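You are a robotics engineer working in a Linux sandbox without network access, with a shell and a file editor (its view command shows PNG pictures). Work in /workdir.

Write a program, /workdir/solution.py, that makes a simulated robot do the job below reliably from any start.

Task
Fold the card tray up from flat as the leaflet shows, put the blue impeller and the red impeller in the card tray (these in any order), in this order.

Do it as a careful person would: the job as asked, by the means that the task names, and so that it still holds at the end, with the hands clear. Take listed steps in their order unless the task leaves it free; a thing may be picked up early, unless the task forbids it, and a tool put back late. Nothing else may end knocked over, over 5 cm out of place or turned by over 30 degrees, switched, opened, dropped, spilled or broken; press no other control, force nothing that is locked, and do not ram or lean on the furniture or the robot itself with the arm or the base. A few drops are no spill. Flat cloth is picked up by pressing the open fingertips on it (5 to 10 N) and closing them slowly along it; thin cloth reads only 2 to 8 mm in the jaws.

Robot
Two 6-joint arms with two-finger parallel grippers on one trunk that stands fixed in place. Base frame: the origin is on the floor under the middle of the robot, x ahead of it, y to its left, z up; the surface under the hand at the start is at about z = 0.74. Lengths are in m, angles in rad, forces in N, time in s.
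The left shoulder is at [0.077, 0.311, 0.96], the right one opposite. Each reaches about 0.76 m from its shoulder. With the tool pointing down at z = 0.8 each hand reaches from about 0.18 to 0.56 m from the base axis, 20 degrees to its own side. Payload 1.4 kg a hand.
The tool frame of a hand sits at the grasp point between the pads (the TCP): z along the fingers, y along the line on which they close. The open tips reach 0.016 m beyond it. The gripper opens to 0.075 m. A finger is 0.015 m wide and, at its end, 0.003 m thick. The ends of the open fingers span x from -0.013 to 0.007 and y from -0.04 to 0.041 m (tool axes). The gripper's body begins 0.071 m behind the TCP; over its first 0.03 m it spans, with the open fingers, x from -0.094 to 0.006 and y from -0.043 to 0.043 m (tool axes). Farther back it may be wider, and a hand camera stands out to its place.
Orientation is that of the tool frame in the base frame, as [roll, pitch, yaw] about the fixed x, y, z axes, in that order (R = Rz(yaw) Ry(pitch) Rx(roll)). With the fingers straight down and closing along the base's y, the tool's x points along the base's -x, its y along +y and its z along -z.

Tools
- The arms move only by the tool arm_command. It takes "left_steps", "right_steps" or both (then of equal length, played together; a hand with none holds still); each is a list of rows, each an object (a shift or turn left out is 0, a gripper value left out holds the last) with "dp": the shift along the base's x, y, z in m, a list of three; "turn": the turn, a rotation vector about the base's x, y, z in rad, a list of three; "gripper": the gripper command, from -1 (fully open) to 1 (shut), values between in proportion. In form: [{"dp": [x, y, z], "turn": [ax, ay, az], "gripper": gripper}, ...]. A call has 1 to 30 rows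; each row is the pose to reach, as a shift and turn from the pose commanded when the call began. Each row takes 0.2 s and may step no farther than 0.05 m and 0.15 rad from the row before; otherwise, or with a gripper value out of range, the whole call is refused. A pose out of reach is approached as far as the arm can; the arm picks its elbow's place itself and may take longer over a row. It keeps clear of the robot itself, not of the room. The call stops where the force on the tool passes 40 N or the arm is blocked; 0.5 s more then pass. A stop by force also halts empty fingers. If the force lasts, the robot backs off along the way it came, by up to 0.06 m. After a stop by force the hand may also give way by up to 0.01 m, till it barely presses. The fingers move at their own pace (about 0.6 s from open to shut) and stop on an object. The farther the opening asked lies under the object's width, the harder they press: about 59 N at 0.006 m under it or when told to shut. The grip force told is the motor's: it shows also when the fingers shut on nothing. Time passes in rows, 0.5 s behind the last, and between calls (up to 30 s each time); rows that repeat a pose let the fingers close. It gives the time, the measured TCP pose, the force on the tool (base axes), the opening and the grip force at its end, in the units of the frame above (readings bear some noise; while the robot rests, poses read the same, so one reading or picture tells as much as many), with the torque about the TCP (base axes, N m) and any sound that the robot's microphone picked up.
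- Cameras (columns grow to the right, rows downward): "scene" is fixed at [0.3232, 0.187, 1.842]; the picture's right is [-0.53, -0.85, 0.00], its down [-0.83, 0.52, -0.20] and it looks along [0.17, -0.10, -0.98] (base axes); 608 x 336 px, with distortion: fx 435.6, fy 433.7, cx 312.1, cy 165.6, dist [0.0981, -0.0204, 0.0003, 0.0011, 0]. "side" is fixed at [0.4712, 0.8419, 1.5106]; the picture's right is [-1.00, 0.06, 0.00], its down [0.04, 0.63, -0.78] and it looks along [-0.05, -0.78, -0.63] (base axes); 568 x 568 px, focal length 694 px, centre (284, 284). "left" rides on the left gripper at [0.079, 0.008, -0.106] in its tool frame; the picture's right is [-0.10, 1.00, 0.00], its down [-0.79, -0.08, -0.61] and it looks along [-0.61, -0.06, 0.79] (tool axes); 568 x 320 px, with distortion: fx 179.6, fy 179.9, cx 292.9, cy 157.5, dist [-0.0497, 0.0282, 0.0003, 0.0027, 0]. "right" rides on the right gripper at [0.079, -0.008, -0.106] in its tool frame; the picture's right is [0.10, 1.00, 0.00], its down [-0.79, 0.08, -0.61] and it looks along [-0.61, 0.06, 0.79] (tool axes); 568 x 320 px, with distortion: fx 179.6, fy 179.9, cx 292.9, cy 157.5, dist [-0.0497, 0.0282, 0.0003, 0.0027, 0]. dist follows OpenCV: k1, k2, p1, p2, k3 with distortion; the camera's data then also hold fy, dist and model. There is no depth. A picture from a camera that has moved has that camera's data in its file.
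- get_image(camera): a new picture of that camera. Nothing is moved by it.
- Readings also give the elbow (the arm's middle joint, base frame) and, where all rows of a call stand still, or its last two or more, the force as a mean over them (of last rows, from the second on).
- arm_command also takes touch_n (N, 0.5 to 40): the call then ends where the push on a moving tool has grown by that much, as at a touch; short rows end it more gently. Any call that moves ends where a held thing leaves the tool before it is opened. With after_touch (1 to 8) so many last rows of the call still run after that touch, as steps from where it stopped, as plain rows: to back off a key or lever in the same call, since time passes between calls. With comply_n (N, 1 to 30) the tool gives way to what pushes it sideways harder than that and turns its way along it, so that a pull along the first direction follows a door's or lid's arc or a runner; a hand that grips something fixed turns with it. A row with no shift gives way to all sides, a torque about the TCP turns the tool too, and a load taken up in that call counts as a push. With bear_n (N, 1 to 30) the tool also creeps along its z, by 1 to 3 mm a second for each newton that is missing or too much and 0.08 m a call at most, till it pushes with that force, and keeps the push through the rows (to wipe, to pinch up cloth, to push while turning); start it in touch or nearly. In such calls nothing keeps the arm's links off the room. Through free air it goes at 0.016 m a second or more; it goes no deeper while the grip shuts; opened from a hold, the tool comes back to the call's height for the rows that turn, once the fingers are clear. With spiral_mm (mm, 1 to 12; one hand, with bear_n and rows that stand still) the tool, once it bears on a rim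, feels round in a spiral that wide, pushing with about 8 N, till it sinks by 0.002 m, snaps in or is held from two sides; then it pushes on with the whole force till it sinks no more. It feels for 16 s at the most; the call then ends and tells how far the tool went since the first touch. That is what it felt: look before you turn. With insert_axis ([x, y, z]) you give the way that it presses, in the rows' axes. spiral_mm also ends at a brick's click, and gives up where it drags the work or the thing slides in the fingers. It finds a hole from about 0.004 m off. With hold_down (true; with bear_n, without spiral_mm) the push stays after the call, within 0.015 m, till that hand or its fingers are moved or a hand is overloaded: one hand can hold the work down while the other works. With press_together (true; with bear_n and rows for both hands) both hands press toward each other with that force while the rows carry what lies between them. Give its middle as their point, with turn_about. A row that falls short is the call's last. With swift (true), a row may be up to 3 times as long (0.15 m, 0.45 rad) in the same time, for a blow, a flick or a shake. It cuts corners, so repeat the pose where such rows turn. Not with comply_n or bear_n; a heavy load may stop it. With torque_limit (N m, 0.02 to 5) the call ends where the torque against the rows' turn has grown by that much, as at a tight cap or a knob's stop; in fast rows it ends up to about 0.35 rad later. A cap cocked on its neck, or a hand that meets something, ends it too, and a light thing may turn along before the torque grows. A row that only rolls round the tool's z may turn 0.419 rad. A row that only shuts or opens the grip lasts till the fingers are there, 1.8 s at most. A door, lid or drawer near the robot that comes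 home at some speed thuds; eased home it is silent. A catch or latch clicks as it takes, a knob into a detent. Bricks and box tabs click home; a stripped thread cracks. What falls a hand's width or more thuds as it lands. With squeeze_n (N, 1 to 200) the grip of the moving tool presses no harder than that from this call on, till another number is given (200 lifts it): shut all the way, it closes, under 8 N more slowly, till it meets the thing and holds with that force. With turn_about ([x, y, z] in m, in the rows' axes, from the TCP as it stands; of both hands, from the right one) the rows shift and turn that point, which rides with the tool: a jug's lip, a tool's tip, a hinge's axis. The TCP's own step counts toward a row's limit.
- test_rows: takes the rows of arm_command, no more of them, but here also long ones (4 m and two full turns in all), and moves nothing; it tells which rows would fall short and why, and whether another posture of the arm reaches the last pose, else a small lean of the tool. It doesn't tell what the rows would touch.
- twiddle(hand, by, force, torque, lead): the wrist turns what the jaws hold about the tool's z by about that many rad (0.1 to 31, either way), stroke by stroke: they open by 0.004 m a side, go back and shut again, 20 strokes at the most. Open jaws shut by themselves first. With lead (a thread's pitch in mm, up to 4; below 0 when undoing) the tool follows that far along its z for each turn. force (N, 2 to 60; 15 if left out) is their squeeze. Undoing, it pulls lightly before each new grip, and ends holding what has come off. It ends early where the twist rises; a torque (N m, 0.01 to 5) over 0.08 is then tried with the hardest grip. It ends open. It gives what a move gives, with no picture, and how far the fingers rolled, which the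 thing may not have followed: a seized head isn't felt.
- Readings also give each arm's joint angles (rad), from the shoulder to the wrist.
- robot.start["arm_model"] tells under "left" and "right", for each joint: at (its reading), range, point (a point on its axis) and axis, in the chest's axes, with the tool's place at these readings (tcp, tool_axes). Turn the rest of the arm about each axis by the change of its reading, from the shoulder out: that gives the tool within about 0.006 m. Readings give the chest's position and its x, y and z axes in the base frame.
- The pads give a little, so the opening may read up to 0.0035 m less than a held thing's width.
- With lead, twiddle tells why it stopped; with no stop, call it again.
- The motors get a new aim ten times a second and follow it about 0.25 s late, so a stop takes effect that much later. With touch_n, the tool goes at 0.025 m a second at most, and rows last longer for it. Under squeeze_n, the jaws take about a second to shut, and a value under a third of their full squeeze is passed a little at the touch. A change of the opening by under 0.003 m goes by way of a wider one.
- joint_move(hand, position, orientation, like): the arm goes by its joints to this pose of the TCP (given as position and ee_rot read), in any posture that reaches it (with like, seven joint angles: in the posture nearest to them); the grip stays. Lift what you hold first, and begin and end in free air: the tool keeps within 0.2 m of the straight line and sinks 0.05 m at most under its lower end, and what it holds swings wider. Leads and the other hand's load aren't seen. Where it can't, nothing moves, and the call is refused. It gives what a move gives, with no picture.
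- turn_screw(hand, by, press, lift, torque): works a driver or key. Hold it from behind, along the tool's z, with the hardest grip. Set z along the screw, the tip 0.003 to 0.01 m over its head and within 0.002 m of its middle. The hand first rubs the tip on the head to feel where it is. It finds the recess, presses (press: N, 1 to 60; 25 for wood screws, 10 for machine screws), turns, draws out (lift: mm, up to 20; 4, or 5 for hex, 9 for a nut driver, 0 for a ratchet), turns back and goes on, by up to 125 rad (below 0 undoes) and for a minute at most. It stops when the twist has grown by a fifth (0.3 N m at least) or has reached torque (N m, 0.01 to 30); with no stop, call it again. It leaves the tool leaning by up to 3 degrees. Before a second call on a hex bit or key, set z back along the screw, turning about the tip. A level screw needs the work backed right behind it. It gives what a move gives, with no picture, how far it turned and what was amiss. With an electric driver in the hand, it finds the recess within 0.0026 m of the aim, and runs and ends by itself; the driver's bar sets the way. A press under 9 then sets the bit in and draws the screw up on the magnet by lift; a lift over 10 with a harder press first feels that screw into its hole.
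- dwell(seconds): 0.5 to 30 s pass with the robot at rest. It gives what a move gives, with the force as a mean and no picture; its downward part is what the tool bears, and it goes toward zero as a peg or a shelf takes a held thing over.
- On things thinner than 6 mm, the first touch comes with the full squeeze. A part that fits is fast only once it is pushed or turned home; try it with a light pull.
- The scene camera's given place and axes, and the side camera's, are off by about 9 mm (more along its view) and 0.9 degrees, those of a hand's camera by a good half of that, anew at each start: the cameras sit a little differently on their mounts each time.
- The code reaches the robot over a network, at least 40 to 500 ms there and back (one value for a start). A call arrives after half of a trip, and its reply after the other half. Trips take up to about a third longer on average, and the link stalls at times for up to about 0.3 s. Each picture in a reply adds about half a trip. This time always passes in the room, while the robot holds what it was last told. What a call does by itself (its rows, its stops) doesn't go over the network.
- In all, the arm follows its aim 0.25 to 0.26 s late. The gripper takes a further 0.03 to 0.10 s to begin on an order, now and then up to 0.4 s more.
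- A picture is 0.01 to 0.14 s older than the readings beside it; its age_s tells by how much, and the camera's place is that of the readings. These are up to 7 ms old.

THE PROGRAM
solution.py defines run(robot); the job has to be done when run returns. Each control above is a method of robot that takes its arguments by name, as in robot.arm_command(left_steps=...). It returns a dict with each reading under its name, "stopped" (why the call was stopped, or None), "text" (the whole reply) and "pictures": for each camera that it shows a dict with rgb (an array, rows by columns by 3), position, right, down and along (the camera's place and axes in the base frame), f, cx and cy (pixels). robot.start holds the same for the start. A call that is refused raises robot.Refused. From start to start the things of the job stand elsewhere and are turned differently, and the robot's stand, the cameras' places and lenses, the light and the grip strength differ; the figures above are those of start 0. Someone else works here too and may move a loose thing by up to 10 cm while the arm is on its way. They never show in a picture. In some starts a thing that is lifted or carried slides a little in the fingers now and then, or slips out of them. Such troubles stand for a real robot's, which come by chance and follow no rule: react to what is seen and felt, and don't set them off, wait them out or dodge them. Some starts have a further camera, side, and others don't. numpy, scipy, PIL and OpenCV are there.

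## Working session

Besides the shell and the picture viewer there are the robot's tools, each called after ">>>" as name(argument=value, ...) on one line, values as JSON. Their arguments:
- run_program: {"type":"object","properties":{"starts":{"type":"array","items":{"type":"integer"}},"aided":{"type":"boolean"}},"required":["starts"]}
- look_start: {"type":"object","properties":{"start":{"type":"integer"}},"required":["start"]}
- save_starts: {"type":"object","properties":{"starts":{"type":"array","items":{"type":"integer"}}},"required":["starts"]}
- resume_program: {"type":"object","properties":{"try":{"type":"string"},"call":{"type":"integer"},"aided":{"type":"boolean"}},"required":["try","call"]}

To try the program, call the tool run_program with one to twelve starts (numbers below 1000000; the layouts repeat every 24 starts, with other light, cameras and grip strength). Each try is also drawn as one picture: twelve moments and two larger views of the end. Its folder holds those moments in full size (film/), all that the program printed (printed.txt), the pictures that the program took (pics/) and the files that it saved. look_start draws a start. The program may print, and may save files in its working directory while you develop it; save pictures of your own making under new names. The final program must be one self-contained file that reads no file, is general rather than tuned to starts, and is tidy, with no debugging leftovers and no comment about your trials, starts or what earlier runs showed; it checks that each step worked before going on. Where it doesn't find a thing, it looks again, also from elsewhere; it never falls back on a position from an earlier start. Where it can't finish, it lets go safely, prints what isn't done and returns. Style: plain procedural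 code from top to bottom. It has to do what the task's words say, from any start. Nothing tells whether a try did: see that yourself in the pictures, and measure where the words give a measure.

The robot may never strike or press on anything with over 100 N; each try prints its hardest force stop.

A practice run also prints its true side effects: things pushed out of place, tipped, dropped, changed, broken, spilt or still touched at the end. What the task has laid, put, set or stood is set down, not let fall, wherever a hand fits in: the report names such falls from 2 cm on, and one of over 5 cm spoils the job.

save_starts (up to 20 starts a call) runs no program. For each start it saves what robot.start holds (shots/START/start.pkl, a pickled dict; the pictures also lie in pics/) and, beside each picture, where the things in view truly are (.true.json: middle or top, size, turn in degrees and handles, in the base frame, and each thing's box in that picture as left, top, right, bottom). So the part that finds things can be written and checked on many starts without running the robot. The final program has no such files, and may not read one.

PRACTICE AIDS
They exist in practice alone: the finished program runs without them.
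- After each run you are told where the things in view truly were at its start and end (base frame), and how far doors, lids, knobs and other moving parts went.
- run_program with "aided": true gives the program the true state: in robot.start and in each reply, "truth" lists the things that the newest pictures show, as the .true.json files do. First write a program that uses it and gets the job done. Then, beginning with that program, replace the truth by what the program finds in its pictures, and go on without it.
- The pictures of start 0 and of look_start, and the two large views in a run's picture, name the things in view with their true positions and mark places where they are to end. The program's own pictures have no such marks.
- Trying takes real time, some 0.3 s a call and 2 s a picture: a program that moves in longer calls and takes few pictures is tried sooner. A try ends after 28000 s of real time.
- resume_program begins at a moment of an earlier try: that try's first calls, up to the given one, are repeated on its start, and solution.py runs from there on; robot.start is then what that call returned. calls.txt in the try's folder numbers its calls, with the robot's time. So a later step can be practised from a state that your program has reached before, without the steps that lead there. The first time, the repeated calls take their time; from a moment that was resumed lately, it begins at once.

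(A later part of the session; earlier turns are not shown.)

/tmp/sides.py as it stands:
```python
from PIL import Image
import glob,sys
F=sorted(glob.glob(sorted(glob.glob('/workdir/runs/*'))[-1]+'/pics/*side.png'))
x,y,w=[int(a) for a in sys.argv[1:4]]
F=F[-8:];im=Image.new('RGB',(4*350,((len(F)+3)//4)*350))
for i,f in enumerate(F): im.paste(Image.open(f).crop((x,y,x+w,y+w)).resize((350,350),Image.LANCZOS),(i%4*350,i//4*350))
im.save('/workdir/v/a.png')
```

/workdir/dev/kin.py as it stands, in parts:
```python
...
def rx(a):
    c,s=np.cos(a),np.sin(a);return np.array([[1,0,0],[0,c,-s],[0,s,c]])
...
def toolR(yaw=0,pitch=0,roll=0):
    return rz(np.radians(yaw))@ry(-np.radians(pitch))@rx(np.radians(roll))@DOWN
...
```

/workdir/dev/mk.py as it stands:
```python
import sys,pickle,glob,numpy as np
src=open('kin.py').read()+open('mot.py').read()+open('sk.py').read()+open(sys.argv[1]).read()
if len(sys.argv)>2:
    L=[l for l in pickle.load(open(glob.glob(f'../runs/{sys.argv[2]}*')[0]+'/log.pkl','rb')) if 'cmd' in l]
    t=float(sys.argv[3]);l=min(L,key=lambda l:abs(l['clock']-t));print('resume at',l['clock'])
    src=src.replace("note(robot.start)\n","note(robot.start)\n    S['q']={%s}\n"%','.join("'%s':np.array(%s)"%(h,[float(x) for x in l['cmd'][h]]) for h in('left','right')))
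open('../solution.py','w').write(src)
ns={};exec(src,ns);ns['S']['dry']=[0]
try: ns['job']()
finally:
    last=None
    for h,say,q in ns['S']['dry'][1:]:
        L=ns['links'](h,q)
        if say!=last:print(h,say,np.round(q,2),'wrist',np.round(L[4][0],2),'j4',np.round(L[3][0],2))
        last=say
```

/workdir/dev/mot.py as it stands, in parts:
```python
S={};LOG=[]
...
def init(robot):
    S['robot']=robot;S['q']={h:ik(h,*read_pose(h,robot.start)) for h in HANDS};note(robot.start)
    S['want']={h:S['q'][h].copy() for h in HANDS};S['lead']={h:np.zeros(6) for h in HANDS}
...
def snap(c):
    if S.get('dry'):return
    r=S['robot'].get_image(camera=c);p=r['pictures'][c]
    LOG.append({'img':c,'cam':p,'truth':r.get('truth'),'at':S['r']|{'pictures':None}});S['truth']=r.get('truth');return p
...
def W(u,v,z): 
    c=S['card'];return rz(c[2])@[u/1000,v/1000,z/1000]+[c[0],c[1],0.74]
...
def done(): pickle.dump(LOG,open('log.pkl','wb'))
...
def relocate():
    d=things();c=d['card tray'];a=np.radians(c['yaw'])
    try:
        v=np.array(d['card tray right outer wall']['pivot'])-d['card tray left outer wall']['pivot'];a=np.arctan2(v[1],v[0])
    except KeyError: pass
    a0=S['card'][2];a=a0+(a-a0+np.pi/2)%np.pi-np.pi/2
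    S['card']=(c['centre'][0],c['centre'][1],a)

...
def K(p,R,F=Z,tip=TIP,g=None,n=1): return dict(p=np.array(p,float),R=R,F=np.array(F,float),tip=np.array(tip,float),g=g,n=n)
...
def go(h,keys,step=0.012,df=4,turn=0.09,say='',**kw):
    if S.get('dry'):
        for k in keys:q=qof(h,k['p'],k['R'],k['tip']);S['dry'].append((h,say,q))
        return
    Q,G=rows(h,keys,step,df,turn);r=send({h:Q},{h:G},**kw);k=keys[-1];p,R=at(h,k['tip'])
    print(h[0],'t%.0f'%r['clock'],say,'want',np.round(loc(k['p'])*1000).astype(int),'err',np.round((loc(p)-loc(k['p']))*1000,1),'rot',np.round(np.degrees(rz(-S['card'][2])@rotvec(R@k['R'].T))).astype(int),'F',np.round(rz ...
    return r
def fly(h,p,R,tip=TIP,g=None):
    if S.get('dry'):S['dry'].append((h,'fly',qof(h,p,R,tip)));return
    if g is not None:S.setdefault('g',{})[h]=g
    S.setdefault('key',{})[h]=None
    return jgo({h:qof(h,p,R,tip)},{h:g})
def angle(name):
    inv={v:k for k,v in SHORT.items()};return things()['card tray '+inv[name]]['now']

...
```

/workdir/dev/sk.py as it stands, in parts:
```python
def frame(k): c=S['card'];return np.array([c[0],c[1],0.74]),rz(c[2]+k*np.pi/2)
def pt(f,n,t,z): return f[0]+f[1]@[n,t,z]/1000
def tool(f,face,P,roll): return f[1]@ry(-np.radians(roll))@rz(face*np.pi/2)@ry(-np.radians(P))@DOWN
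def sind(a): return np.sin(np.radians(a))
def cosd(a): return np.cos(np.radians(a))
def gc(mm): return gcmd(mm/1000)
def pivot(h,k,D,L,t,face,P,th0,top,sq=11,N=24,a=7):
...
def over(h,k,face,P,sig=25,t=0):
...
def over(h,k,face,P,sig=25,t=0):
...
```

>>> resume_program(try="025_start16", call=55, aided=true)

```text
start 16: the program crashed; ended at 172 s after 10 calls; force stops 0; side effects: sample tray is still touched; sample tray front is still touched; picture: runs/029_start16/film.png
truly, at the start (base frame, m): card tray middle [0.452, 0.013, 0.741], turned 90.0 degrees; blue impeller middle [0.731, -0.324, 0.763], turned 85.0 degrees; card tray inside top [0.448, 0.013, 0.743], turned 90.0 degrees; red impeller middle [0.301, 0.288, 0.763], turned 134.0 degrees; card tray right back ear middle [0.362, 0.135, 0.741], turned to 0.0 degrees (shut 90.0, open 0.0); card tray right wall top middle [0.451, 0.173, 0.741], turned to 0.0 degrees (shut 90.0, open 0.0); card tray right outer wall middle [0.451, 0.141, 0.741], turned to 0.0 degrees (shut 90.0, open 0.0); card tray right inner wall middle [0.45, 0.205, 0.741], turned to 0.0 degrees (shut 90.0, open 0.0); card tray back wall middle [0.361, 0.013, 0.741], turned to 0.0 degrees (shut 90.0, open 0.0); card tray right front ear middle [0.54, 0.136, 0.741], turned to 0.0 degrees (shut 90.0, open 0.0); new disc middle [0.46, 0.39, 0.748], turned -82.0 degrees; card tray left back ear middle [0.363, -0.11, 0.741], turned to 0.0 degrees (shut 90.0, open 0.0); card tray front wall middle [0.542, 0.014, 0.741], turned to 0.0 degrees (shut 90.0, open 0.0); card tray left outer wall middle [0.453, -0.114, 0.741], turned to 0.0 degrees (shut 90.0, open 0.0); card tray left wall top middle [0.453, -0.147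, 0.741], turned to 0.0 degrees (shut 90.0, open 0.0); card tray left inner wall middle [0.453, -0.178, 0.741], turned to 0.0 degrees (shut 90.0, open 0.0)
truly, at the end (base frame, m): card tray middle [0.419, -0.038, 0.742], turned 71.0 degrees; blue impeller middle [0.731, -0.324, 0.763], turned 85.0 degrees; card tray inside top [0.416, -0.036, 0.743], turned 71.0 degrees; red impeller middle [0.301, 0.288, 0.763], turned 134.0 degrees; card tray back wall middle [0.355, -0.016, 0.77], turned to 77.8 degrees (shut 90.0, open 0.0); card tray front wall middle [0.483, -0.059, 0.77], turned to 78.9 degrees (shut 90.0, open 0.0); card tray right outer wall middle [0.461, 0.083, 0.742], turned to 0.2 degrees (shut 90.0, open 0.0); card tray right front ear middle [0.533, 0.049, 0.766], turned to -27.5 degrees (shut 90.0, open 0.0); card tray left back ear middle [0.316, -0.131, 0.769], turned to -0.2 degrees (shut 90.0, open 0.0); card tray right wall top middle [0.471, 0.114, 0.742], turned to -0.1 degrees (shut 90.0, open 0.0); card tray right back ear middle [0.395, 0.1, 0.769], turned to -0.1 degrees (shut 90.0, open 0.0); card tray right inner wall middle [0.482, 0.144, 0.742], turned to -0.1 degrees (shut 90.0, open 0.0); card tray left outer wall middle [0.378, -0.158, 0.742], turned to 0.1 degrees (shut 90.0, open 0.0); card tray left wall top middle [0.367, -0.189, 0.742], turned to 0.0 degrees (shut 90.0, open 0.0); card tray left front ear middle [0.456, -0.176, 0.766], turned to -28.8 degrees (shut 90.0, open 0.0); card tray left inner wall middle [0.357, -0.219, 0.742], turned to -0.0 degrees (shut 90.0, open 0.0)
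truly, parts that move: card tray right back ear turns from 90 (shut) to 0 (open) degrees: 0 at the start, -0.1 to 0 on the way, -0.1 at the end; card tray right wall top turns from 90 (shut) to 0 (open) degrees: 0 at the start, -0.1 to 0 on the way, -0.1 at the end; card tray right outer wall turns from 90 (shut) to 0 (open) degrees: 0 at the start, 0 to 0.7 on the way, 0.2 at the end; card tray right inner wall turns from 90 (shut) to 0 (open) degrees: 0 at the start, -0.1 to 0 on the way, -0.1 at the end; card tray back wall turns from 90 (shut) to 0 (open) degrees: 0 at the start, 0 to 90.2 on the way, 77.8 at the end; card tray right front ear turns from 90 (shut) to 0 (open) degrees: 0 at the start, -29.2 to 0 on the way, -27.5 at the end; card tray left back ear turns from 90 (shut) to 0 (open) degrees: 0 at the start, -0.2 to 0 on the way, -0.2 at the end; card tray front wall turns from 90 (shut) to 0 (open) degrees: 0 at the start, 0 to 91.2 on the way, 78.9 at the end
r t158 grab want [ 0 61 32] err [-0.6 -1.7 -0.3] rot [-1  0  0] F [0 0 0] gap 2.0/52 F=91 B=90 lf=-29 rf=-29 @[-1 -4  2] 53 0
r t160 slid want [ 0 61 33] err [ 1.9  2.7 -1.9] rot [0 0 0] F [0 0 1] gap 2.0/52 F=91 B=90 lf=-29 rf=-29 @[1 3 2] 71 0
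r t161 let go want [ 0 61 85] err [0.4 0.6 0.6] rot [0 0 0] F [0 0 0] gap 30.2/0 F=91 B=78 lf=-29 rf=-29 @[3 2 1] 71 0
l t169 hold want [ 45 -25   2] err [-2.8 -0.8  1.2] rot [-1  0  0] F [  1   0 -19] gap 0.0/36 F=79 B=78 lf=-29 rf=-28 @[-1  0  2] 71 0
   ** ["right hand out of reach, approached as far as the arm can: row 3 (row 3: the arm would meet the robot's body; short by 0.005 m and 0.0 rad)"]
Traceback (most recent call last):
  File "solution.py", line 409, in run
    try: job()
         ~~~^^
  File "solution.py", line 401, in job
    crease('right',1,35,200,30,15,77);snap('side');reloc()
    ~~~~~~^^^^^^^^^^^^^^^^^^^^^^^^^^^
  File "solution.py", line 387, in crease
    go(h,[k0,key(th0,1,0),key(100,3,0.3),key(120,4.5,0.7)],say='push',step=0.015)
    ~~^^^^^^^^^^^^^^^^^^^^^^^^^^^^^^^^^^^^^^^^^^^^^^^^^^^^^^^^^^^^^^^^^^^^^^^^^^^
  File "solution.py", line 212, in go
    Q,G=rows(h,keys,step,df,turn);r=send({h:Q},{h:G},**kw);k=keys[-1];p,R=at(h,k['tip'])
                                    ~~~~^^^^^^^^^^^^^^^^^^
  File "solution.py", line 93, in send
    raise RuntimeError('short')
RuntimeError: short
```

```bash
cd /workdir/dev; cat >> sk.py <<'E'
def inward(f,P,lean=0): return f[1]@rx(-np.radians(lean))@toolR(180,P)
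def clamp(h,k,s,n=66,P=30,N=16,th=88,g0=45):
    f=frame(k);R=inward(f,P,s*(90-th));p=lambda w:pt(f,n,s*(61.5+w*cosd(th)),1.5+w*sind(th))
    fly(h,p(90),R,g=gc(g0))
    go(h,[K(p(32),R),K(p(32),R,g=1,n=4)],say='grab',step=0.02,squeeze_n=200)
    go(h,[K(p(32),R,[0,0,-N])],df=6,say='bear')
def unclamp(h):
    if S.get('dry'):return
    k=S['key'][h]
    go(h,[K(k['p'],k['R'],n=2),K(k['p'],k['R'],g=gc(30),n=3),K(k['p']+[0,0,0.07],k['R'])],df=8,step=0.02,say='unclamp')
def ear5(h,k,s,P=28,thw=87,gp=30,y0=-28):
    f=frame(k);up=np.array([0,s*cosd(thw),sind(thw)]);m=np.array([0,-s*sind(thw),cosd(thw)]);n=np.array([1,0,0])
    def key(x,y,w,lean,g,Fx=0,Fy=0,**kw):
        return K(pt(f,*(np.array([94.9,s*61.5,1.5])+up*w+n*x+m*y)),inward(f,P,s*(lean+90-thw)),f[1]@(n*Fx+m*Fy),tip=np.array([-1,s*g/2,16])/1000,g=gc(g),**kw)
    k0=key(48,y0,12,22,0);fly(h,k0['p']+[0,0,0.07],k0['R'],g=1)
    go(h,[k0,key(48,-7,12,22,0,0,1.2),key(48,4,12,22,0,-0.3,1.5)],say='ear12',step=0.015)
    go(h,[key(44,20,14,18,0,-1,1.5)],say='ear35',step=0.015)
    go(h,[key(34,34,22,0,0,-1.5,1),key(32,35,22,0,30,-1.5,1),key(28,37,22,0,65,-1.5,1,n=2),key(10,40,22,0,65,-2,0.3)],say='ear90',step=0.015)
    go(h,[key(-14,40,22,0,65,-2,-0.7),key(-22,38,22,0,50,-1.8,-1,n=2)],say='ear125')
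    go(h,[key(-34,gp,22,0,gp+1.5,-1.2,0,n=3),key(-44,gp-1.5,22,0,gp,-1,0,n=5)],say='ear top',squeeze_n=200)
    go(h,[key(-30,38,22,0,39.5,0,0,n=2),key(-15,47,22,0,47,0,0.5,n=2),key(-8,54,22,0,53,0,1,n=2),key(-8,68,22,0,67,0,1,n=2)],say='ear back')
    go(h,[key(-8,66,22,0,75,n=2),key(-8,66,85,0,75)],say='ear free',step=0.02)
E
cat > e12.py <<'E'
def ang(name,dry): return dry if S.get('dry') else angle(name)
def reloc():
    if not S.get('dry'):relocate()
def job():
    S['card']=(0.419,-0.038,np.radians(71));reloc()
    S['g']={'right':1,'left':1}
    fly('right',W(-150,0,140),toolR(45,20),g=1)
    clamp('left',0,1);snap('side')
    ear5('right',2,1,y0=-48)
    snap('side')
    ear5('right',2,-1)
    snap('side')
def run(robot):
    init(robot)
    try: job()
    finally: done()
E
cat ../runs/029_start16/calls.txt | tail -12 | cut -c1-150
```

```text
54 148.3 s dwell
55 151.9 s arm_command
56 153.6 s arm_command
57 155.0 s arm_command
58 157.7 s arm_command
59 159.5 s arm_command
60 161.4 s arm_command
61 163.7 s arm_command
62 166.0 s arm_command
63 168.8 s arm_command
64 170.7 s arm_command
65 171.9 s arm_command
```

```bash
cd /workdir/dev; cat >> sk.py <<'E'
def clamp(h,k,s,n=66,P=30,N=16,th=88,g0=45,pose=None):
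    f=frame(k);R=lambda:inward(f,P,s*(90-th));p=lambda w:pt(f,n,s*(61.5+w*cosd(th)),1.5+w*sind(th))
    fly(h,p(90),R(),g=gc(g0))
    go(h,[K(p(32),R()),K(p(32),R(),g=1,n=4)],say='grab',step=0.02,squeeze_n=200)
    if pose:
        S['card']=pose;f=frame(k);go(h,[K(p(32),R())],say='slid')
    go(h,[K(p(32),R(),[0,0,-N])],df=6,say='bear')
E
cat > e12.py <<'E'
def ang(name,dry): return dry if S.get('dry') else angle(name)
def reloc():
    if not S.get('dry'):relocate()
def job():
    S['card']=(0.36,-0.013,np.radians(54));reloc()
    S['g']={'right':-1,'left':-1}
    fly('right',np.array([0.36,-0.22,0.9]),toolR(45,20),g=1)
    clamp('left',0,1,pose=(0.41,-0.02,np.radians(78)));snap('side');reloc()
    ear5('right',2,1,y0=-48)
    snap('side');reloc()
    ear5('right',2,-1)
    snap('side')
def run(robot):
    init(robot)
    try: job()
    finally: done()
E
python3 mk.py e12.py 025 152
```

```text
resume at 151.9
right fly [0.2  0.02 2.06 0.75 0.25 0.57] wrist [ 0.35 -0.24  1.09] j4 [ 0.32 -0.25  1.16]
left grab [-0.52  0.55  1.94  0.65 -0.55 -1.73] wrist [0.37 0.12 0.95] j4 [0.37 0.12 1.03]
left slid [-0.56  0.5   2.03  0.35 -0.51 -1.2 ] wrist [0.36 0.11 0.95] j4 [0.35 0.12 1.03]
left bear [-0.56  0.5   2.03  0.35 -0.51 -1.2 ] wrist [0.36 0.11 0.95] j4 [0.35 0.12 1.03]
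right fly [0.09 1.15 0.72 1.53 0.66 1.25] wrist [ 0.55 -0.26  0.98] j4 [ 0.57 -0.25  1.06]
right ear12 [0.09 1.22 0.84 1.32 0.66 1.25] wrist [ 0.55 -0.26  0.91] j4 [ 0.57 -0.25  0.99]
right ear35 [0.16 0.85 1.53 0.89 0.65 1.17] wrist [ 0.48 -0.23  0.92] j4 [ 0.49 -0.23  1.  ]
right ear90 [0.25 0.55 1.98 0.4  0.51 1.06] wrist [ 0.41 -0.21  0.95] j4 [ 0.4  -0.21  1.02]
right ear125 [0.33 0.69 1.75 0.46 0.5  0.98] wrist [ 0.45 -0.17  0.94] j4 [ 0.43 -0.17  1.02]
right ear top [0.38 0.7  1.73 0.44 0.49 0.93] wrist [ 0.45 -0.15  0.94] j4 [ 0.43 -0.15  1.02]
right ear back [0.38 0.68 1.76 0.43 0.49 0.93] wrist [ 0.44 -0.15  0.94] j4 [ 0.42 -0.16  1.02]
right ear free [0.34 0.62 1.86 0.4  0.5  0.96] wrist [ 0.43 -0.17  0.95] j4 [ 0.41 -0.17  1.02]
right fly [ 0.7  -0.21  2.78 -0.08  0.05  0.79] wrist [ 0.21 -0.18  0.99] j4 [ 0.17 -0.2   1.05]
right ear12 [ 0.7   0.23  2.88 -0.62  0.05  0.79] wrist [ 0.21 -0.18  0.92] j4 [ 0.17 -0.2   0.97]
right ear35 [ 0.5   0.26  2.68 -0.41  0.2   0.92] wrist [ 0.27 -0.19  0.93] j4 [ 0.23 -0.21  0.99]
right ear90 [0.37 0.35 2.33 0.12 0.43 0.95] wrist [ 0.34 -0.19  0.95] j4 [ 0.31 -0.2   1.02]
right ear125 [0.55 0.38 2.31 0.05 0.37 0.77] wrist [ 0.32 -0.14  0.94] j4 [ 0.3  -0.15  1.01]
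right ear top [0.58 0.43 2.23 0.08 0.36 0.74] wrist [ 0.33 -0.12  0.94] j4 [ 0.31 -0.14  1.01]
right ear back [0.57 0.43 2.22 0.08 0.36 0.76] wrist [ 0.34 -0.12  0.94] j4 [ 0.31 -0.14  1.01]
right ear free [0.49 0.41 2.25 0.1  0.39 0.83] wrist [ 0.34 -0.15  0.95] j4 [ 0.32 -0.16  1.01]
```

```bash
cd /workdir/dev; sed -i 's/k0=key(48,y0,12,22,0)/k0=key(44,y0,12,12,0)/' sk.py; python3 mk.py e12.py 025 152 | head -6 | tail -2
```

```text
left bear [-0.56  0.5   2.03  0.35 -0.51 -1.2 ] wrist [0.36 0.11 0.95] j4 [0.35 0.12 1.03]
right fly [0.12 0.9  1.14 1.16 0.61 1.21] wrist [ 0.52 -0.24  1.  ] j4 [ 0.53 -0.24  1.07]
```

>>> resume_program(try="025_start16", call=55, aided=true)

```text
start 16: the program ran to its end; ended at 197 s after 24 calls; force stops 0; side effects: sample tray back is still touched; picture: runs/030_start16/film.png
truly, at the start (base frame, m): card tray middle [0.452, 0.013, 0.741], turned 90.0 degrees; blue impeller middle [0.731, -0.324, 0.763], turned 85.0 degrees; card tray inside top [0.448, 0.013, 0.743], turned 90.0 degrees; red impeller middle [0.301, 0.288, 0.763], turned 134.0 degrees; card tray right back ear middle [0.362, 0.135, 0.741], turned to 0.0 degrees (shut 90.0, open 0.0); card tray right wall top middle [0.451, 0.173, 0.741], turned to 0.0 degrees (shut 90.0, open 0.0); card tray right outer wall middle [0.451, 0.141, 0.741], turned to 0.0 degrees (shut 90.0, open 0.0); card tray right inner wall middle [0.45, 0.205, 0.741], turned to 0.0 degrees (shut 90.0, open 0.0); card tray back wall middle [0.361, 0.013, 0.741], turned to 0.0 degrees (shut 90.0, open 0.0); card tray right front ear middle [0.54, 0.136, 0.741], turned to 0.0 degrees (shut 90.0, open 0.0); new disc middle [0.46, 0.39, 0.748], turned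 -82.0 degrees; card tray left back ear middle [0.363, -0.11, 0.741], turned to 0.0 degrees (shut 90.0, open 0.0); card tray front wall middle [0.542, 0.014, 0.741], turned to 0.0 degrees (shut 90.0, open 0.0); card tray left outer wall middle [0.453, -0.114, 0.741], turned to 0.0 degrees (shut 90.0, open 0.0); card tray left wall top middle [0.453, -0.147, 0.741], turned to 0.0 degrees (shut 90.0, open 0.0); card tray left inner wall middle [0.453, -0.178, 0.741], turned to 0.0 degrees (shut 90.0, open 0.0)
truly, at the end (base frame, m): card tray middle [0.41, -0.015, 0.742], turned 79.0 degrees; blue impeller middle [0.731, -0.324, 0.763], turned 85.0 degrees; card tray inside top [0.406, -0.014, 0.743], turned 79.0 degrees; red impeller middle [0.301, 0.288, 0.763], turned 134.0 degrees; card tray right back ear middle [0.371, 0.117, 0.769], turned to -0.1 degrees (shut 90.0, open 0.0); card tray left back ear middle [0.341, -0.122, 0.77], turned to 31.9 degrees (shut 90.0, open 0.0); card tray back wall middle [0.348, -0.003, 0.771], turned to 87.9 degrees (shut 90.0, open 0.0); card tray right outer wall middle [0.433, 0.111, 0.742], turned to 0.6 degrees (shut 90.0, open 0.0); card tray left front ear middle [0.427, -0.119, 0.77], turned to 81.6 degrees (shut 90.0, open 0.0); card tray left outer wall middle [0.387, -0.14, 0.742], turned to 0.0 degrees (shut 90.0, open 0.0); card tray right wall top middle [0.439, 0.142, 0.742], turned to -0.1 degrees (shut 90.0, open 0.0); card tray left wall top middle [0.381, -0.172, 0.742], turned to 0.1 degrees (shut 90.0, open 0.0); card tray right inner wall middle [0.445, 0.174, 0.742], turned to -0.1 degrees (shut 90.0, open 0.0); card tray left inner wall middle [0.375, -0.203, 0.742], turned to -0.0 degrees (shut 90.0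, open 0.0); card tray front wall middle [0.471, -0.026, 0.771], turned to 88.3 degrees (shut 90.0, open 0.0); card tray right front ear middle [0.506, 0.088, 0.769], turned to -29.0 degrees (shut 90.0, open 0.0)
truly, parts that move: card tray right back ear turns from 90 (shut) to 0 (open) degrees: 0 at the start, -0.1 to 0 on the way, -0.1 at the end; card tray right wall top turns from 90 (shut) to 0 (open) degrees: 0 at the start, -0.1 to 0 on the way, -0.1 at the end; card tray right outer wall turns from 90 (shut) to 0 (open) degrees: 0 at the start, 0 to 0.8 on the way, 0.6 at the end; card tray right inner wall turns from 90 (shut) to 0 (open) degrees: 0 at the start, -0.1 to 0 on the way, -0.1 at the end; card tray back wall turns from 90 (shut) to 0 (open) degrees: 0 at the start, 0 to 88.5 on the way, 87.9 at the end; card tray right front ear turns from 90 (shut) to 0 (open) degrees: 0 at the start, -29.2 to 0 on the way, -29 at the end; card tray left back ear turns from 90 (shut) to 0 (open) degrees: 0 at the start, -0.2 to 33.6 on the way, 31.9 at the end; card tray front wall turns from 90 (shut) to 0 (open) degrees: 0 at the start, 0 to 91.2 on the way, 88.3 at the end
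l t162 grab want [66 63 33] err [-2.   1.8 -0.7] rot [ 0  0 -1] F [1 0 1] gap 2.0/53 F=91 B=88 lf=-29 rf=-29 Lo=1 @[0 4 2] 54 0
l t163 slid want [66 63 33] err [0.5 1.3 0.5] rot [0 0 0] F [0 0 0] gap 2.0/52 F=91 B=88 lf=-29 rf=-29 @[3 3 2] 78 0
l t164 bear want [66 63 33] err [-0.3  2.3 -0.4] rot [0 0 0] F [  1   0 -15] gap 2.0/52 F=91 B=88 lf=-29 rf=-29 @[3 3 2] 78 0
r t169 ear12 want [-143  -58   14] err [-1.9  9.9 -6.1] rot [2 0 0] F [0 1 1] gap 0.0/40 F=91 B=88 lf=16 rf=-29 @[0 0 2] 78 0
r t170 ear35 want [-139  -42   17] err [1.7 6.1 0.2] rot [1 0 0] F [0 1 1] gap 0.0/39 F=91 B=88 lf=34 rf=-29 @[0 0 2] 78 0
r t172 ear90 want [-105  -23   26] err [ 3.4  0.4 -1.5] rot [ 0 -1  0] F [1 1 2] gap 65.0/0 F=90 B=88 lf=97 rf=-29 Ro=1 @[0 1 2] 78 0
r t174 ear125 want [-73 -25  25] err [ 7.5 -8.   0.8] rot [-2 -2  0] F [0 0 2] gap 49.9/0 F=84 B=88 lf=141 rf=-29 Ro=1 @[0 1 2] 78 0
r t176 ear top want [-51 -34  25] err [-0.2  0.4 -0.8] rot [0 0 0] F [1 0 0] gap 29.9/0 F=84 B=88 lf=152 rf=-29 Ro=1 @[0 1 2] 78 0
r t179 ear back want [-87   5  27] err [ 4.7 -0.   0.7] rot [ 0 -1  1] F [-1  1  0] gap 67.0/0 F=87 B=88 lf=82 rf=-29 Ro=1 @[0 1 2] 78 0
r t181 ear free want [-87   0  90] err [ 0.4  1.8 -1.2] rot [ 0 -1  0] F [-1  0  1] gap 74.8/0 F=88 B=88 lf=82 rf=-29 Ro=1 @[0 1 2] 78 0
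r t185 ear12 want [-143   58   14] err [ 1.6 -1.6 -1.9] rot [-1  0  0] F [-2  1  4] gap 0.0/38 F=88 B=88 lf=82 lb=12 rf=-29 Ro=1 @[0 0 2] 78 0
r t186 ear35 want [-139   42   17] err [ 3.4 -0.5 -2.5] rot [0 0 0] F [-3  2  8] gap 0.0/38 F=88 B=88 lf=82 lb=34 rf=-29 Ro=1 @[ 0 -1  2] 78 0
r t189 ear90 want [-105   23   26] err [14.4 -7.4  6.4] rot [-2 -3  1] F [-1  0  2] gap 65.0/0 F=88 B=88 lf=82 lb=32 rf=-29 Ro=1 @[ 1 -2  2] 79 0
r t190 ear125 want [-73  25  25] err [8.9 3.2 0.4] rot [ 1 -2  1] F [0 0 1] gap 49.9/0 F=88 B=88 lf=82 lb=32 rf=-29 Ro=1 @[ 1 -2  2] 79 0
r t192 ear top want [-51  34  25] err [ 5.5 -0.1  1.1] rot [ 0 -1  0] F [0 0 1] gap 29.9/0 F=88 B=88 lf=82 lb=32 rf=-29 Ro=1 @[ 1 -2  2] 79 0
r t195 ear back want [-87  -5  27] err [2.  0.9 2.1] rot [ 0 -1  0] F [ 0 -1  0] gap 66.7/0 F=87 B=88 lf=86 lb=32 rf=-29 Ro=1 @[ 1 -2  1] 79 0
r t197 ear free want [-87   0  90] err [ 0.1 -0.2 -0.9] rot [0 0 0] F [0 0 1] gap 74.8/0 F=88 B=88 lf=82 lb=32 rf=-29 Ro=1 @[ 2 -3  2] 79 0
```

```bash
cd /workdir/dev; cat >> sk.py <<'E'
def ear5(h,k,s,P=28,thw=87,gp=26,y0=-28):
    f=frame(k);up=np.array([0,s*cosd(thw),sind(thw)]);m=np.array([0,-s*sind(thw),cosd(thw)]);n=np.array([1,0,0])
    def key(x,y,w,lean,g,Fx=0,Fy=0,**kw):
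        return K(pt(f,*(np.array([94.9,s*61.5,1.5])+up*w+n*x+m*y)),inward(f,P,s*(lean+90-thw)),f[1]@(n*Fx+m*Fy),tip=np.array([-1,s*g/2,16])/1000,g=gc(g),**kw)
    k0=key(44,y0,14,12,0);fly(h,k0['p']+[0,0,0.07],k0['R'],g=1)
    go(h,[k0,key(46,-7,14,20,0,0,0.4),key(46,4,14,20,0,0,0.6),key(42,18,16,16,0,-0.3,0.6)],say='ear35',step=0.015)
    go(h,[key(34,28,22,0,0,-0.5,0.4)]+[key(34,28,22,0,g,-0.5,0.4) for g in range(8,65,8)],say='open',step=0.015)
    go(h,[key(24,35,22,0,64,-0.7,0.3),key(10,39,22,0,64,-0.8,0)],say='ear90',step=0.015)
    go(h,[key(-8,40,22,0,62,-0.8,-0.3),key(-18,38,22,0,50,-0.8,-0.5,n=2)],say='ear125')
    go(h,[key(-32,30,22,0,31.5,-0.6,0,n=3),key(-44,gp-1.5,22,0,gp,-0.5,0,n=8)],say='ear top',squeeze_n=200)
    go(h,[key(-30,38,22,0,39.5,0,0,n=2),key(-15,47,22,0,47,0,0.5,n=2),key(-8,54,22,0,53,0,1,n=2),key(-8,68,22,0,67,0,1,n=2)],say='ear back')
    go(h,[key(-8,66,22,0,75,n=2),key(-8,66,85,0,75)],say='ear free',step=0.02)
def lift(h,k,face,P,sig=25,t=0):
    f=frame(k);R=lambda r:tool(f,face,P,r);tB=lambda g:np.array([-1,-face*g/2,16])/1000
    def key(u,z,Fn=0,Fz=0,r=-sig,tip=tB(50),**kw): return K(pt(f,u,t,z),R(r),f[1]@[Fn,0,Fz],tip=tip,**kw)
    fly(h,pt(f,190,t,90),R(0),g=-1)
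    pivot(h,k,163.1,56,t,face,P,0,35,a=9,N=20);snap('side')
    go(h,[key(232,40,g=gc(50)),key(230,12),key(228,3,n=3),key(207,3)],say='under')
    arc=lambda a,r:key(98.2+r*cosd(a),1.5+r*sind(a),-1.5*sind(a)-0.5,1.5*cosd(a))
    go(h,[arc(7,108),arc(15,106),arc(25,103)],say='lift')
    go(h,[arc(40,98),arc(55,95),arc(70,94)],say='lift')
    go(h,[key(100,95,-2.5,0)],say='up');snap('side')
E
cat > e14.py <<'E'
def reloc():
    if not S.get('dry'):relocate()
def job():
    S['card']=(0.41,-0.015,np.radians(79));reloc()
    S['g']={'right':-1,'left':1}
    ear5('right',2,-1)
    snap('side');reloc()
    lift('right',2,1,15)
    over('right',2,1,15)
def run(robot):
    init(robot)
    try: job()
    finally: done()
E
python3 mk.py e14.py 030 197; tail -2 ../runs/030*/calls.txt
```

```text
resume at 196.6
right fly [ 0.6  -0.13  2.62  0.1   0.22  0.81] wrist [ 0.24 -0.18  1.  ] j4 [ 0.21 -0.2   1.06]
right ear35 [ 0.6   0.19  2.74 -0.33  0.22  0.81] wrist [ 0.24 -0.18  0.93] j4 [ 0.21 -0.2   0.99]
right open [0.39 0.35 2.34 0.11 0.43 0.95] wrist [ 0.33 -0.19  0.95] j4 [ 0.31 -0.2   1.01]
right ear90 [0.47 0.31 2.41 0.05 0.4  0.87] wrist [ 0.31 -0.17  0.94] j4 [ 0.29 -0.18  1.01]
right ear125 [0.54 0.38 2.3  0.06 0.38 0.8 ] wrist [ 0.32 -0.14  0.94] j4 [ 0.3  -0.16  1.01]
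right ear top [0.59 0.43 2.21 0.08 0.36 0.76] wrist [ 0.33 -0.12  0.94] j4 [ 0.31 -0.13  1.01]
right ear back [0.57 0.44 2.21 0.09 0.37 0.77] wrist [ 0.34 -0.12  0.94] j4 [ 0.31 -0.14  1.01]
right ear free [0.5  0.42 2.23 0.11 0.39 0.84] wrist [ 0.34 -0.14  0.95] j4 [ 0.32 -0.16  1.01]
right fly [ 0.29  0.26  2.08  0.56 -0.06 -0.46] wrist [ 0.37 -0.21  1.02] j4 [ 0.35 -0.21  1.09]
right press [ 0.26  0.44  2.22  0.21 -0.01 -0.44] wrist [ 0.37 -0.22  0.94] j4 [ 0.35 -0.22  1.01]
right shut [ 0.27  0.48  2.22  0.17 -0.02 -0.45] wrist [ 0.37 -0.21  0.93] j4 [ 0.35 -0.22  1.  ]
right pivot [ 0.32  0.49  2.17  0.25 -0.1  -0.48] wrist [ 0.37 -0.2   0.93] j4 [ 0.36 -0.2   1.  ]
right free [ 0.46  0.62  1.93  0.6  -0.39 -0.59] wrist [ 0.38 -0.14  0.93] j4 [ 0.38 -0.14  1.01]
right under [-0.02  0.28  2.36  0.13  0.42 -0.29] wrist [ 0.35 -0.3   0.96] j4 [ 0.32 -0.3   1.03]
right lift [ 0.07  0.38  2.37 -0.01  0.39 -0.38] wrist [ 0.36 -0.28  0.93] j4 [ 0.33 -0.28  1.  ]
right up [ 0.38  0.28  2.09  0.29  0.26 -0.66] wrist [ 0.38 -0.17  1.02] j4 [ 0.34 -0.19  1.08]
right leave [ 0.24  0.19  2.18  0.32  0.32 -0.54] wrist [ 0.37 -0.22  1.02] j4 [ 0.34 -0.23  1.09]
right up [-0.04  0.23  2.35  0.2   0.43 -0.26] wrist [ 0.35 -0.31  0.97] j4 [ 0.32 -0.31  1.04]
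right over [ 0.32  0.3   2.19  0.18  0.29 -0.61] wrist [ 0.37 -0.2   0.99] j4 [ 0.34 -0.21  1.05]
right down [ 0.45  0.44  2.04  0.29  0.09 -0.66] wrist [ 0.38 -0.15  0.97] j4 [ 0.36 -0.16  1.04]
right pinch [ 0.51  0.59  1.91  0.44 -0.11 -0.68] wrist [ 0.39 -0.11  0.95] j4 [ 0.38 -0.12  1.02]
right seat [ 0.51  0.59  1.91  0.44 -0.11 -0.68] wrist [ 0.39 -0.11  0.95] j4 [ 0.38 -0.12  1.02]
right off [ 0.51  0.59  1.91  0.44 -0.11 -0.68] wrist [ 0.39 -0.11  0.95] j4 [ 0.38 -0.12  1.02]
78 196.6 s arm_command
79 196.8 s get_image
```

>>> resume_program(try="030_start16", call=78, aided=true)

```text
start 16: the program ran to its end; ended at 256 s after 38 calls; force stops 0; side effects: sample tray back is still touched; picture: runs/031_start16/film.png
truly, at the start (base frame, m): card tray middle [0.452, 0.013, 0.741], turned 90.0 degrees; blue impeller middle [0.731, -0.324, 0.763], turned 85.0 degrees; card tray inside top [0.448, 0.013, 0.743], turned 90.0 degrees; red impeller middle [0.301, 0.288, 0.763], turned 134.0 degrees; card tray right back ear middle [0.362, 0.135, 0.741], turned to 0.0 degrees (shut 90.0, open 0.0); card tray right wall top middle [0.451, 0.173, 0.741], turned to 0.0 degrees (shut 90.0, open 0.0); card tray right outer wall middle [0.451, 0.141, 0.741], turned to 0.0 degrees (shut 90.0, open 0.0); card tray right inner wall middle [0.45, 0.205, 0.741], turned to 0.0 degrees (shut 90.0, open 0.0); card tray back wall middle [0.361, 0.013, 0.741], turned to 0.0 degrees (shut 90.0, open 0.0); card tray right front ear middle [0.54, 0.136, 0.741], turned to 0.0 degrees (shut 90.0, open 0.0); new disc middle [0.46, 0.39, 0.748], turned -82.0 degrees; card tray left back ear middle [0.363, -0.11, 0.741], turned to 0.0 degrees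 (shut 90.0, open 0.0); card tray front wall middle [0.542, 0.014, 0.741], turned to 0.0 degrees (shut 90.0, open 0.0); card tray left outer wall middle [0.453, -0.114, 0.741], turned to 0.0 degrees (shut 90.0, open 0.0); card tray left wall top middle [0.453, -0.147, 0.741], turned to 0.0 degrees (shut 90.0, open 0.0); card tray left inner wall middle [0.453, -0.178, 0.741], turned to 0.0 degrees (shut 90.0, open 0.0)
truly, at the end (base frame, m): card tray middle [0.411, -0.014, 0.742], turned 80.0 degrees; blue impeller middle [0.731, -0.324, 0.763], turned 85.0 degrees; card tray inside top [0.407, -0.013, 0.743], turned 80.0 degrees; red impeller middle [0.301, 0.288, 0.763], turned 134.0 degrees; card tray left inner wall middle [0.391, -0.123, 0.811], turned to 32.6 degrees (shut 90.0, open 0.0); card tray right back ear middle [0.371, 0.118, 0.769], turned to -0.1 degrees (shut 90.0, open 0.0); card tray back wall middle [0.349, -0.003, 0.771], turned to 87.8 degrees (shut 90.0, open 0.0); card tray left wall top middle [0.387, -0.145, 0.79], turned to 56.7 degrees (shut 90.0, open 0.0); card tray left back ear middle [0.359, -0.103, 0.77], turned to 85.2 degrees (shut 90.0, open 0.0); card tray left front ear middle [0.429, -0.117, 0.771], turned to 83.8 degrees (shut 90.0, open 0.0); card tray left outer wall middle [0.39, -0.129, 0.764], turned to 51.1 degrees (shut 90.0, open 0.0); card tray right outer wall middle [0.434, 0.112, 0.742], turned to 0.6 degrees (shut 90.0, open 0.0); card tray right wall top middle [0.44, 0.143, 0.742], turned to -0.1 degrees (shut 90.0, open 0.0); card tray right inner wall middle [0.445, 0.175, 0.742], turned to -0.1 degrees (shut 90.0, open 0.0); card tray front wall middle [0.474, -0.025, 0.771], turned to 86.0 degrees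 (shut 90.0, open 0.0); card tray right front ear middle [0.508, 0.089, 0.768], turned to -28.9 degrees (shut 90.0, open 0.0)
truly, parts that move: card tray right back ear turns from 90 (shut) to 0 (open) degrees: 0 at the start, -0.1 to 0 on the way, -0.1 at the end; card tray right wall top turns from 90 (shut) to 0 (open) degrees: 0 at the start, -0.1 to 0 on the way, -0.1 at the end; card tray right outer wall turns from 90 (shut) to 0 (open) degrees: 0 at the start, 0 to 0.8 on the way, 0.6 at the end; card tray right inner wall turns from 90 (shut) to 0 (open) degrees: 0 at the start, -0.1 to 0 on the way, -0.1 at the end; card tray back wall turns from 90 (shut) to 0 (open) degrees: 0 at the start, 0 to 88.5 on the way, 87.8 at the end; card tray right front ear turns from 90 (shut) to 0 (open) degrees: 0 at the start, -29.2 to 0 on the way, -28.9 at the end; card tray left back ear turns from 90 (shut) to 0 (open) degrees: 0 at the start, -0.2 to 153.8 on the way, 85.2 at the end; card tray front wall turns from 90 (shut) to 0 (open) degrees: 0 at the start, 0 to 91.2 on the way, 86 at the end
8 lf=81 lb=82 rf=-29 Lt=10 Li=16 Ro=1 @[0 1 1] 80 0
r t225 pivot want [-154    0    3] err [-8.1  4.3  2.2] rot [1 2 0] F [ -1   0 -19] gap 52.2/8 F=89 B=88 lf=85 lb=87 rf=-29 Lt=1 Li=38 Ro=1 @[0 1 1] 80 0
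r t227 free want [-154    0   25] err [0.5 0.8 0.6] rot [0 0 0] F [ 0  0 -1] gap 75.1/0 F=89 B=88 lf=82 lb=82 rf=-29 Li=14 Ro=1 @[0 1 2] 80 0
r t231 under want [-207    0    3] err [-21.4   4.9  -0.3] rot [ 2  4 -2] F [ 8 -2 -8] gap 50.5/1 F=89 B=88 lf=82 lb=82 rf=-29 Li=14 Ro=1 @[0 1 2] 80 0
r t232 lift want [-192    0   45] err [-1.6  1.5  1. ] rot [0 0 0] F [ 2 -1  0] gap 50.5/0 F=89 B=88 lf=82 lb=82 rf=-29 Lo=11 Lt=9 Li=30 Ro=1 @[0 1 2] 80 0
r t235 lift want [-130    0   90] err [ 6.1 -0.9  4. ] rot [-1 -1  0] F [0 0 2] gap 50.2/0 F=86 B=88 lf=86 lb=86 rf=-29 Lo=61 Lt=9 Li=30 Ro=1 @[0 1 2] 80 0
r t236 up want [-100    0   95] err [ 6.  -0.9  0.6] rot [ 0 -1  0] F [1 0 1] gap 50.2/1 F=86 B=88 lf=89 lb=89 rf=-29 Lo=84 Lt=6 Li=24 Ro=1 @[0 1 2] 80 0
r t239 leave want [-198    0  112] err [ 0.6  0.6 -1.1] rot [0 0 0] F [0 0 1] gap 50.2/0 F=86 B=88 lf=82 lb=83 rf=-29 Lo=39 Lt=1 Li=17 Ro=1 @[0 1 2] 80 0
r t242 up want [-100    0   93] err [3.9 2.5 1.6] rot [ 0 -1  0] F [1 0 0] gap 50.2/0 F=85 B=88 lf=89 lb=89 rf=-29 Lo=87 Lt=4 Li=20 Ro=1 @[0 1 2] 80 0
r t243 over want [-64   0  74] err [-2.8  1.8 -4.9] rot [0 1 0] F [ 1  0 -4] gap 50.2/1 F=85 B=88 lf=90 lb=90 rf=-29 Lo=90 Lt=43 Li=42 Ro=1 @[0 1 1] 80 0
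r t245 down want [-58   0  58] err [-1.7  3.  -7.9] rot [0 1 0] F [ 0  1 -1] gap 50.2/0 F=85 B=88 lf=90 lb=90 rf=-29 Lo=90 Lt=73 Li=40 Ro=1 @[0 1 1] 80 0
r t246 down want [-60   0  42] err [ 1.2  3.8 -6.2] rot [1 1 0] F [ 1  0 -1] gap 40.0/2 F=85 B=88 lf=90 lb=90 rf=-29 Lo=90 Lt=92 Li=39 Ro=1 @[0 1 1] 80 0
r t248 down want [-68   0  30] err [ 1.9  4.3 -2.8] rot [1 0 0] F [ 3  0 -2] gap 32.8/2 F=86 B=88 lf=90 lb=90 rf=-29 Lo=90 Lt=98 Li=47 Ro=1 @[0 1 1] 80 0
r t249 down want [-78   0  24] err [1.  4.7 0.1] rot [1 0 0] F [ 5 -1 -2] gap 22.9/11 F=86 B=88 lf=90 lb=90 rf=-29 Lo=90 Lt=98 Li=60 Ro=1 @[0 1 1] 80 0
r t250 pinch want [-90   0  22] err [6.9 4.6 1.7] rot [ 1 -2  0] F [ 3 -1 -2] gap 22.6/10 F=86 B=88 lf=90 lb=90 rf=-29 Lo=90 Lt=98 Li=61 Ro=1 @[0 1 1] 80 0
r t252 seat want [-90   0  22] err [6.6 2.7 1.2] rot [ 1 -1  0] F [ -1  -1 -13] gap 22.6/10 F=86 B=88 lf=90 lb=90 rf=-29 Lo=90 Lt=98 Li=61 Ro=1 @[0 1 1] 80 0
r t256 off want [-80   0 100] err [0.8 0.5 0.2] rot [0 0 0] F [0 0 0] gap 29.6/0 F=86 B=88 lf=84 lb=85 rf=-29 Lo=51 Lt=57 Li=33 Ro=1 @[0 1 2] 80 0
```

```bash
cd /workdir; python3 /tmp/sides.py 130 220 180
```

```text
(no output)
```

```bash
cd /workdir; head -14 runs/031_start16/printed.txt
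```

```text
r t200 ear35 want [-137   44   18] err [ 1.1 -2.9 -0.1] rot [-1 -1  0] F [-1  1  3] gap 0.0/37 F=88 B=88 lf=82 lb=36 rf=-29 Ro=1 @[0 0 2] 79 0
r t203 open want [-129   35   25] err [-0.5 -7.5  3.4] rot [-2  0 -1] F [ 1  0 -1] gap 64.4/0 F=88 B=88 lf=82 lb=57 rf=-29 Ro=1 @[0 0 2] 79 0
r t204 ear90 want [-105   24   26] err [ 0.4 -4.1  2.4] rot [-1  0  0] F [ 2  0 -2] gap 64.4/0 F=88 B=88 lf=82 lb=89 rf=-29 Ro=1 @[0 0 2] 79 0
r t206 ear125 want [-77  25  25] err [-1.9  2.5 -1.7] rot [1 0 0] F [ 1  0 -1] gap 49.9/0 F=88 B=88 lf=82 lb=124 rf=-29 Ro=1 @[0 0 2] 79 0
r t209 ear top want [-51  38  25] err [-4.7  1.6 -3.4] rot [0 1 0] F [1 0 0] gap 26.1/0 F=88 B=88 lf=82 lb=154 rf=-29 Ro=1 @[0 0 2] 79 0
r t211 ear back want [-87  -5  27] err [1.1 4.6 0.9] rot [1 0 0] F [ 0 -2 -1] gap 67.0/0 F=86 B=88 lf=83 lb=82 rf=-29 Ro=1 @[0 0 1] 79 0
r t213 ear free want [-87   0  90] err [-1.9  1.9  0.5] rot [0 0 0] F [-1  0  2] gap 75.1/0 F=88 B=88 lf=81 lb=82 rf=-29 Ro=1 @[ 1 -2  2] 80 0
r t220 press want [-172    0    2] err [-3.   3.4  1.5] rot [0 1 1] F [ -1   0 -20] gap 70.5/0 F=88 B=88 lf=81 lb=82 rf=-29 Ro=1 @[0 1 2] 80 0
r t221 shut want [-170    0    2] err [-4.2  2.7  1.5] rot [1 1 0] F [ -1  -1 -24] gap 61.5/11 F=88 B=88 lf=81 lb=82 rf=-29 Lt=1 Ro=1 @[0 1 1] 80 0
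r t223 pivot want [-154    0    3] err [-4.9  4.   1.9] rot [1 2 0] F [ -2  -1 -20] gap 58.6/9 F=88 B=88 lf=81 lb=82 rf=-29 Lt=10 Li=16 Ro=1 @[0 1 1] 80 0
r t225 pivot want [-154    0    3] err [-8.1  4.3  2.2] rot [1 2 0] F [ -1   0 -19] gap 52.2/8 F=89 B=88 lf=85 lb=87 rf=-29 Lt=1 Li=38 Ro=1 @[0 1 1] 80 0
r t227 free want [-154    0   25] err [0.5 0.8 0.6] rot [0 0 0] F [ 0  0 -1] gap 75.1/0 F=89 B=88 lf=82 lb=82 rf=-29 Li=14 Ro=1 @[0 1 2] 80 0
r t231 under want [-207    0    3] err [-21.4   4.9  -0.3] rot [ 2  4 -2] F [ 8 -2 -8] gap 50.5/1 F=89 B=88 lf=82 lb=82 rf=-29 Li=14 Ro=1 @[0 1 2] 80 0
r t232 lift want [-192    0   45] err [-1.6  1.5  1. ] rot [0 0 0] F [ 2 -1  0] gap 50.5/0 F=89 B=88 lf=82 lb=82 rf=-29 Lo=11 Lt=9 Li=30 Ro=1 @[0 1 2] 80 0
```

View /workdir/v/a.png

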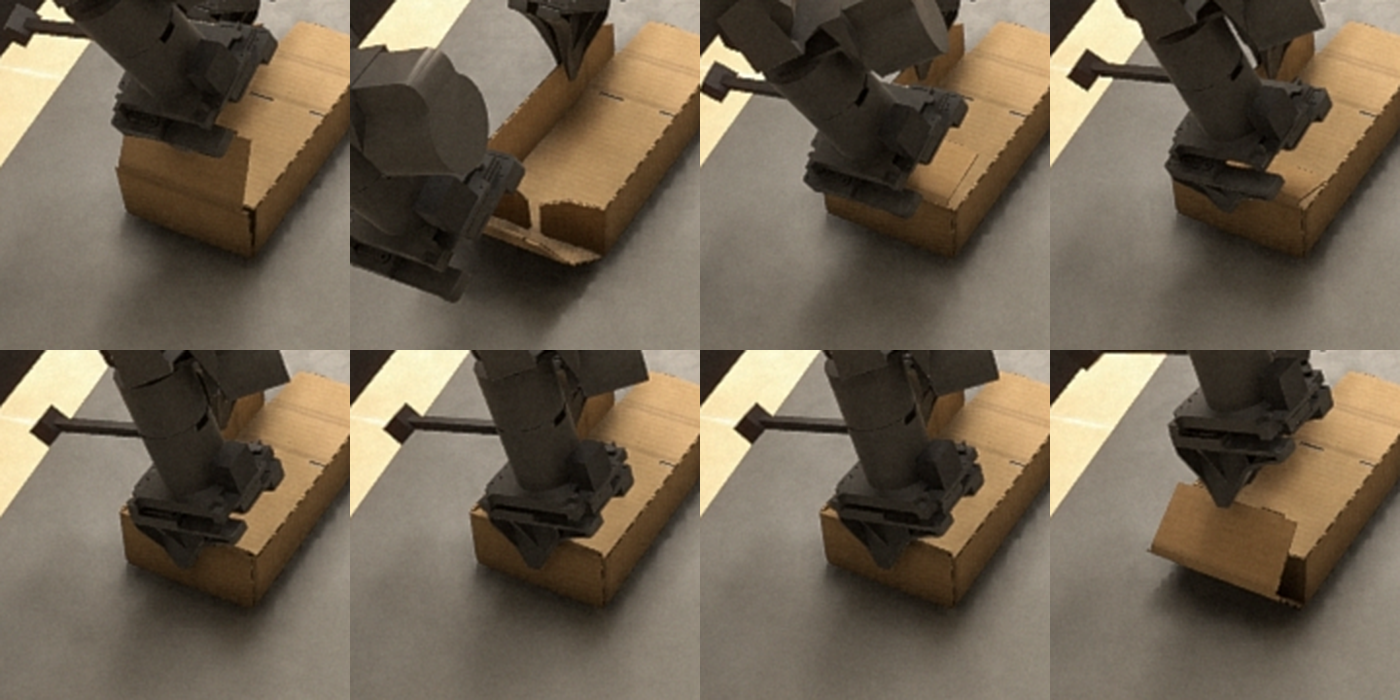

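```bash
cd /workdir/dev; grep -n "24[4-9]\.\|25[0-3]\." ../runs/031*/calls.txt; cat > e15.py <<'E'
def reloc():
    if not S.get('dry'):relocate()
def job():
    S['card']=(0.41,-0.015,np.radians(79));reloc()
    S['g']={'right':gc(33),'left':1}
    h='right';k=2;face=1;P=15;t=0
    f=frame(k);R=lambda r:tool(f,face,P,r);tB=lambda g:np.array([-1,-face*g/2,16])/1000;tA=lambda g:np.array([-1,face*g/2,16])/1000
    def key(u,z,Fn=0,Fz=0,r=0,tip=tA(50),**kw): return K(pt(f,u,t,z),R(r),f[1]@[Fn,0,Fz],tip=tip,**kw)
    go(h,[key(76,24,0,0,tip=tA(24),g=gc(22),n=3)],say='down',squeeze_n=20)
    go(h,[key(90,22,0,0,tip=tA(10),g=gc(4),n=6)],say='pinch20',squeeze_n=20)
    go(h,[key(90,22,0,0,tip=tA(10),g=1,n=6)],say='pinch40',squeeze_n=40)
    go(h,[key(90,22,0,0,tip=tA(10),g=1,n=6)],say='pinch200',squeeze_n=200);snap('side')
    go(h,[key(90,22,0,0,tip=tA(10)),key(80,22,0,0,tip=tA(30),g=gc(30),n=3)],say='open')
    go(h,[key(80,100,tip=tA(30))],say='off');snap('side')
def run(robot):
    init(robot)
    try: job()
    finally: done()
E
python3 mk.py e15.py 031 247.6
```

```text
105:105 244.8 s arm_command
106:106 244.9 s get_image
107:107 246.3 s arm_command
108:108 247.5 s arm_command
109:109 247.7 s get_image
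110:110 249.0 s arm_command
111:111 250.4 s arm_command
112:112 250.6 s get_image
113:113 252.1 s arm_command
114:114 252.3 s get_image
resume at 247.5
right down [ 0.53  0.6   1.88  0.46 -0.12 -0.69] wrist [ 0.39 -0.11  0.95] j4 [ 0.38 -0.11  1.02]
right pinch20 [ 0.51  0.59  1.91  0.44 -0.11 -0.68] wrist [ 0.39 -0.11  0.95] j4 [ 0.38 -0.12  1.02]
right pinch40 [ 0.51  0.59  1.91  0.44 -0.11 -0.68] wrist [ 0.39 -0.11  0.95] j4 [ 0.38 -0.12  1.02]
right pinch200 [ 0.51  0.59  1.91  0.44 -0.11 -0.68] wrist [ 0.39 -0.11  0.95] j4 [ 0.38 -0.12  1.02]
right open [ 0.51  0.59  1.91  0.44 -0.11 -0.68] wrist [ 0.39 -0.11  0.95] j4 [ 0.38 -0.12  1.02]
right off [ 0.51  0.43  1.79  0.71 -0.11 -0.68] wrist [ 0.39 -0.11  1.03] j4 [ 0.38 -0.12  1.1 ]
```

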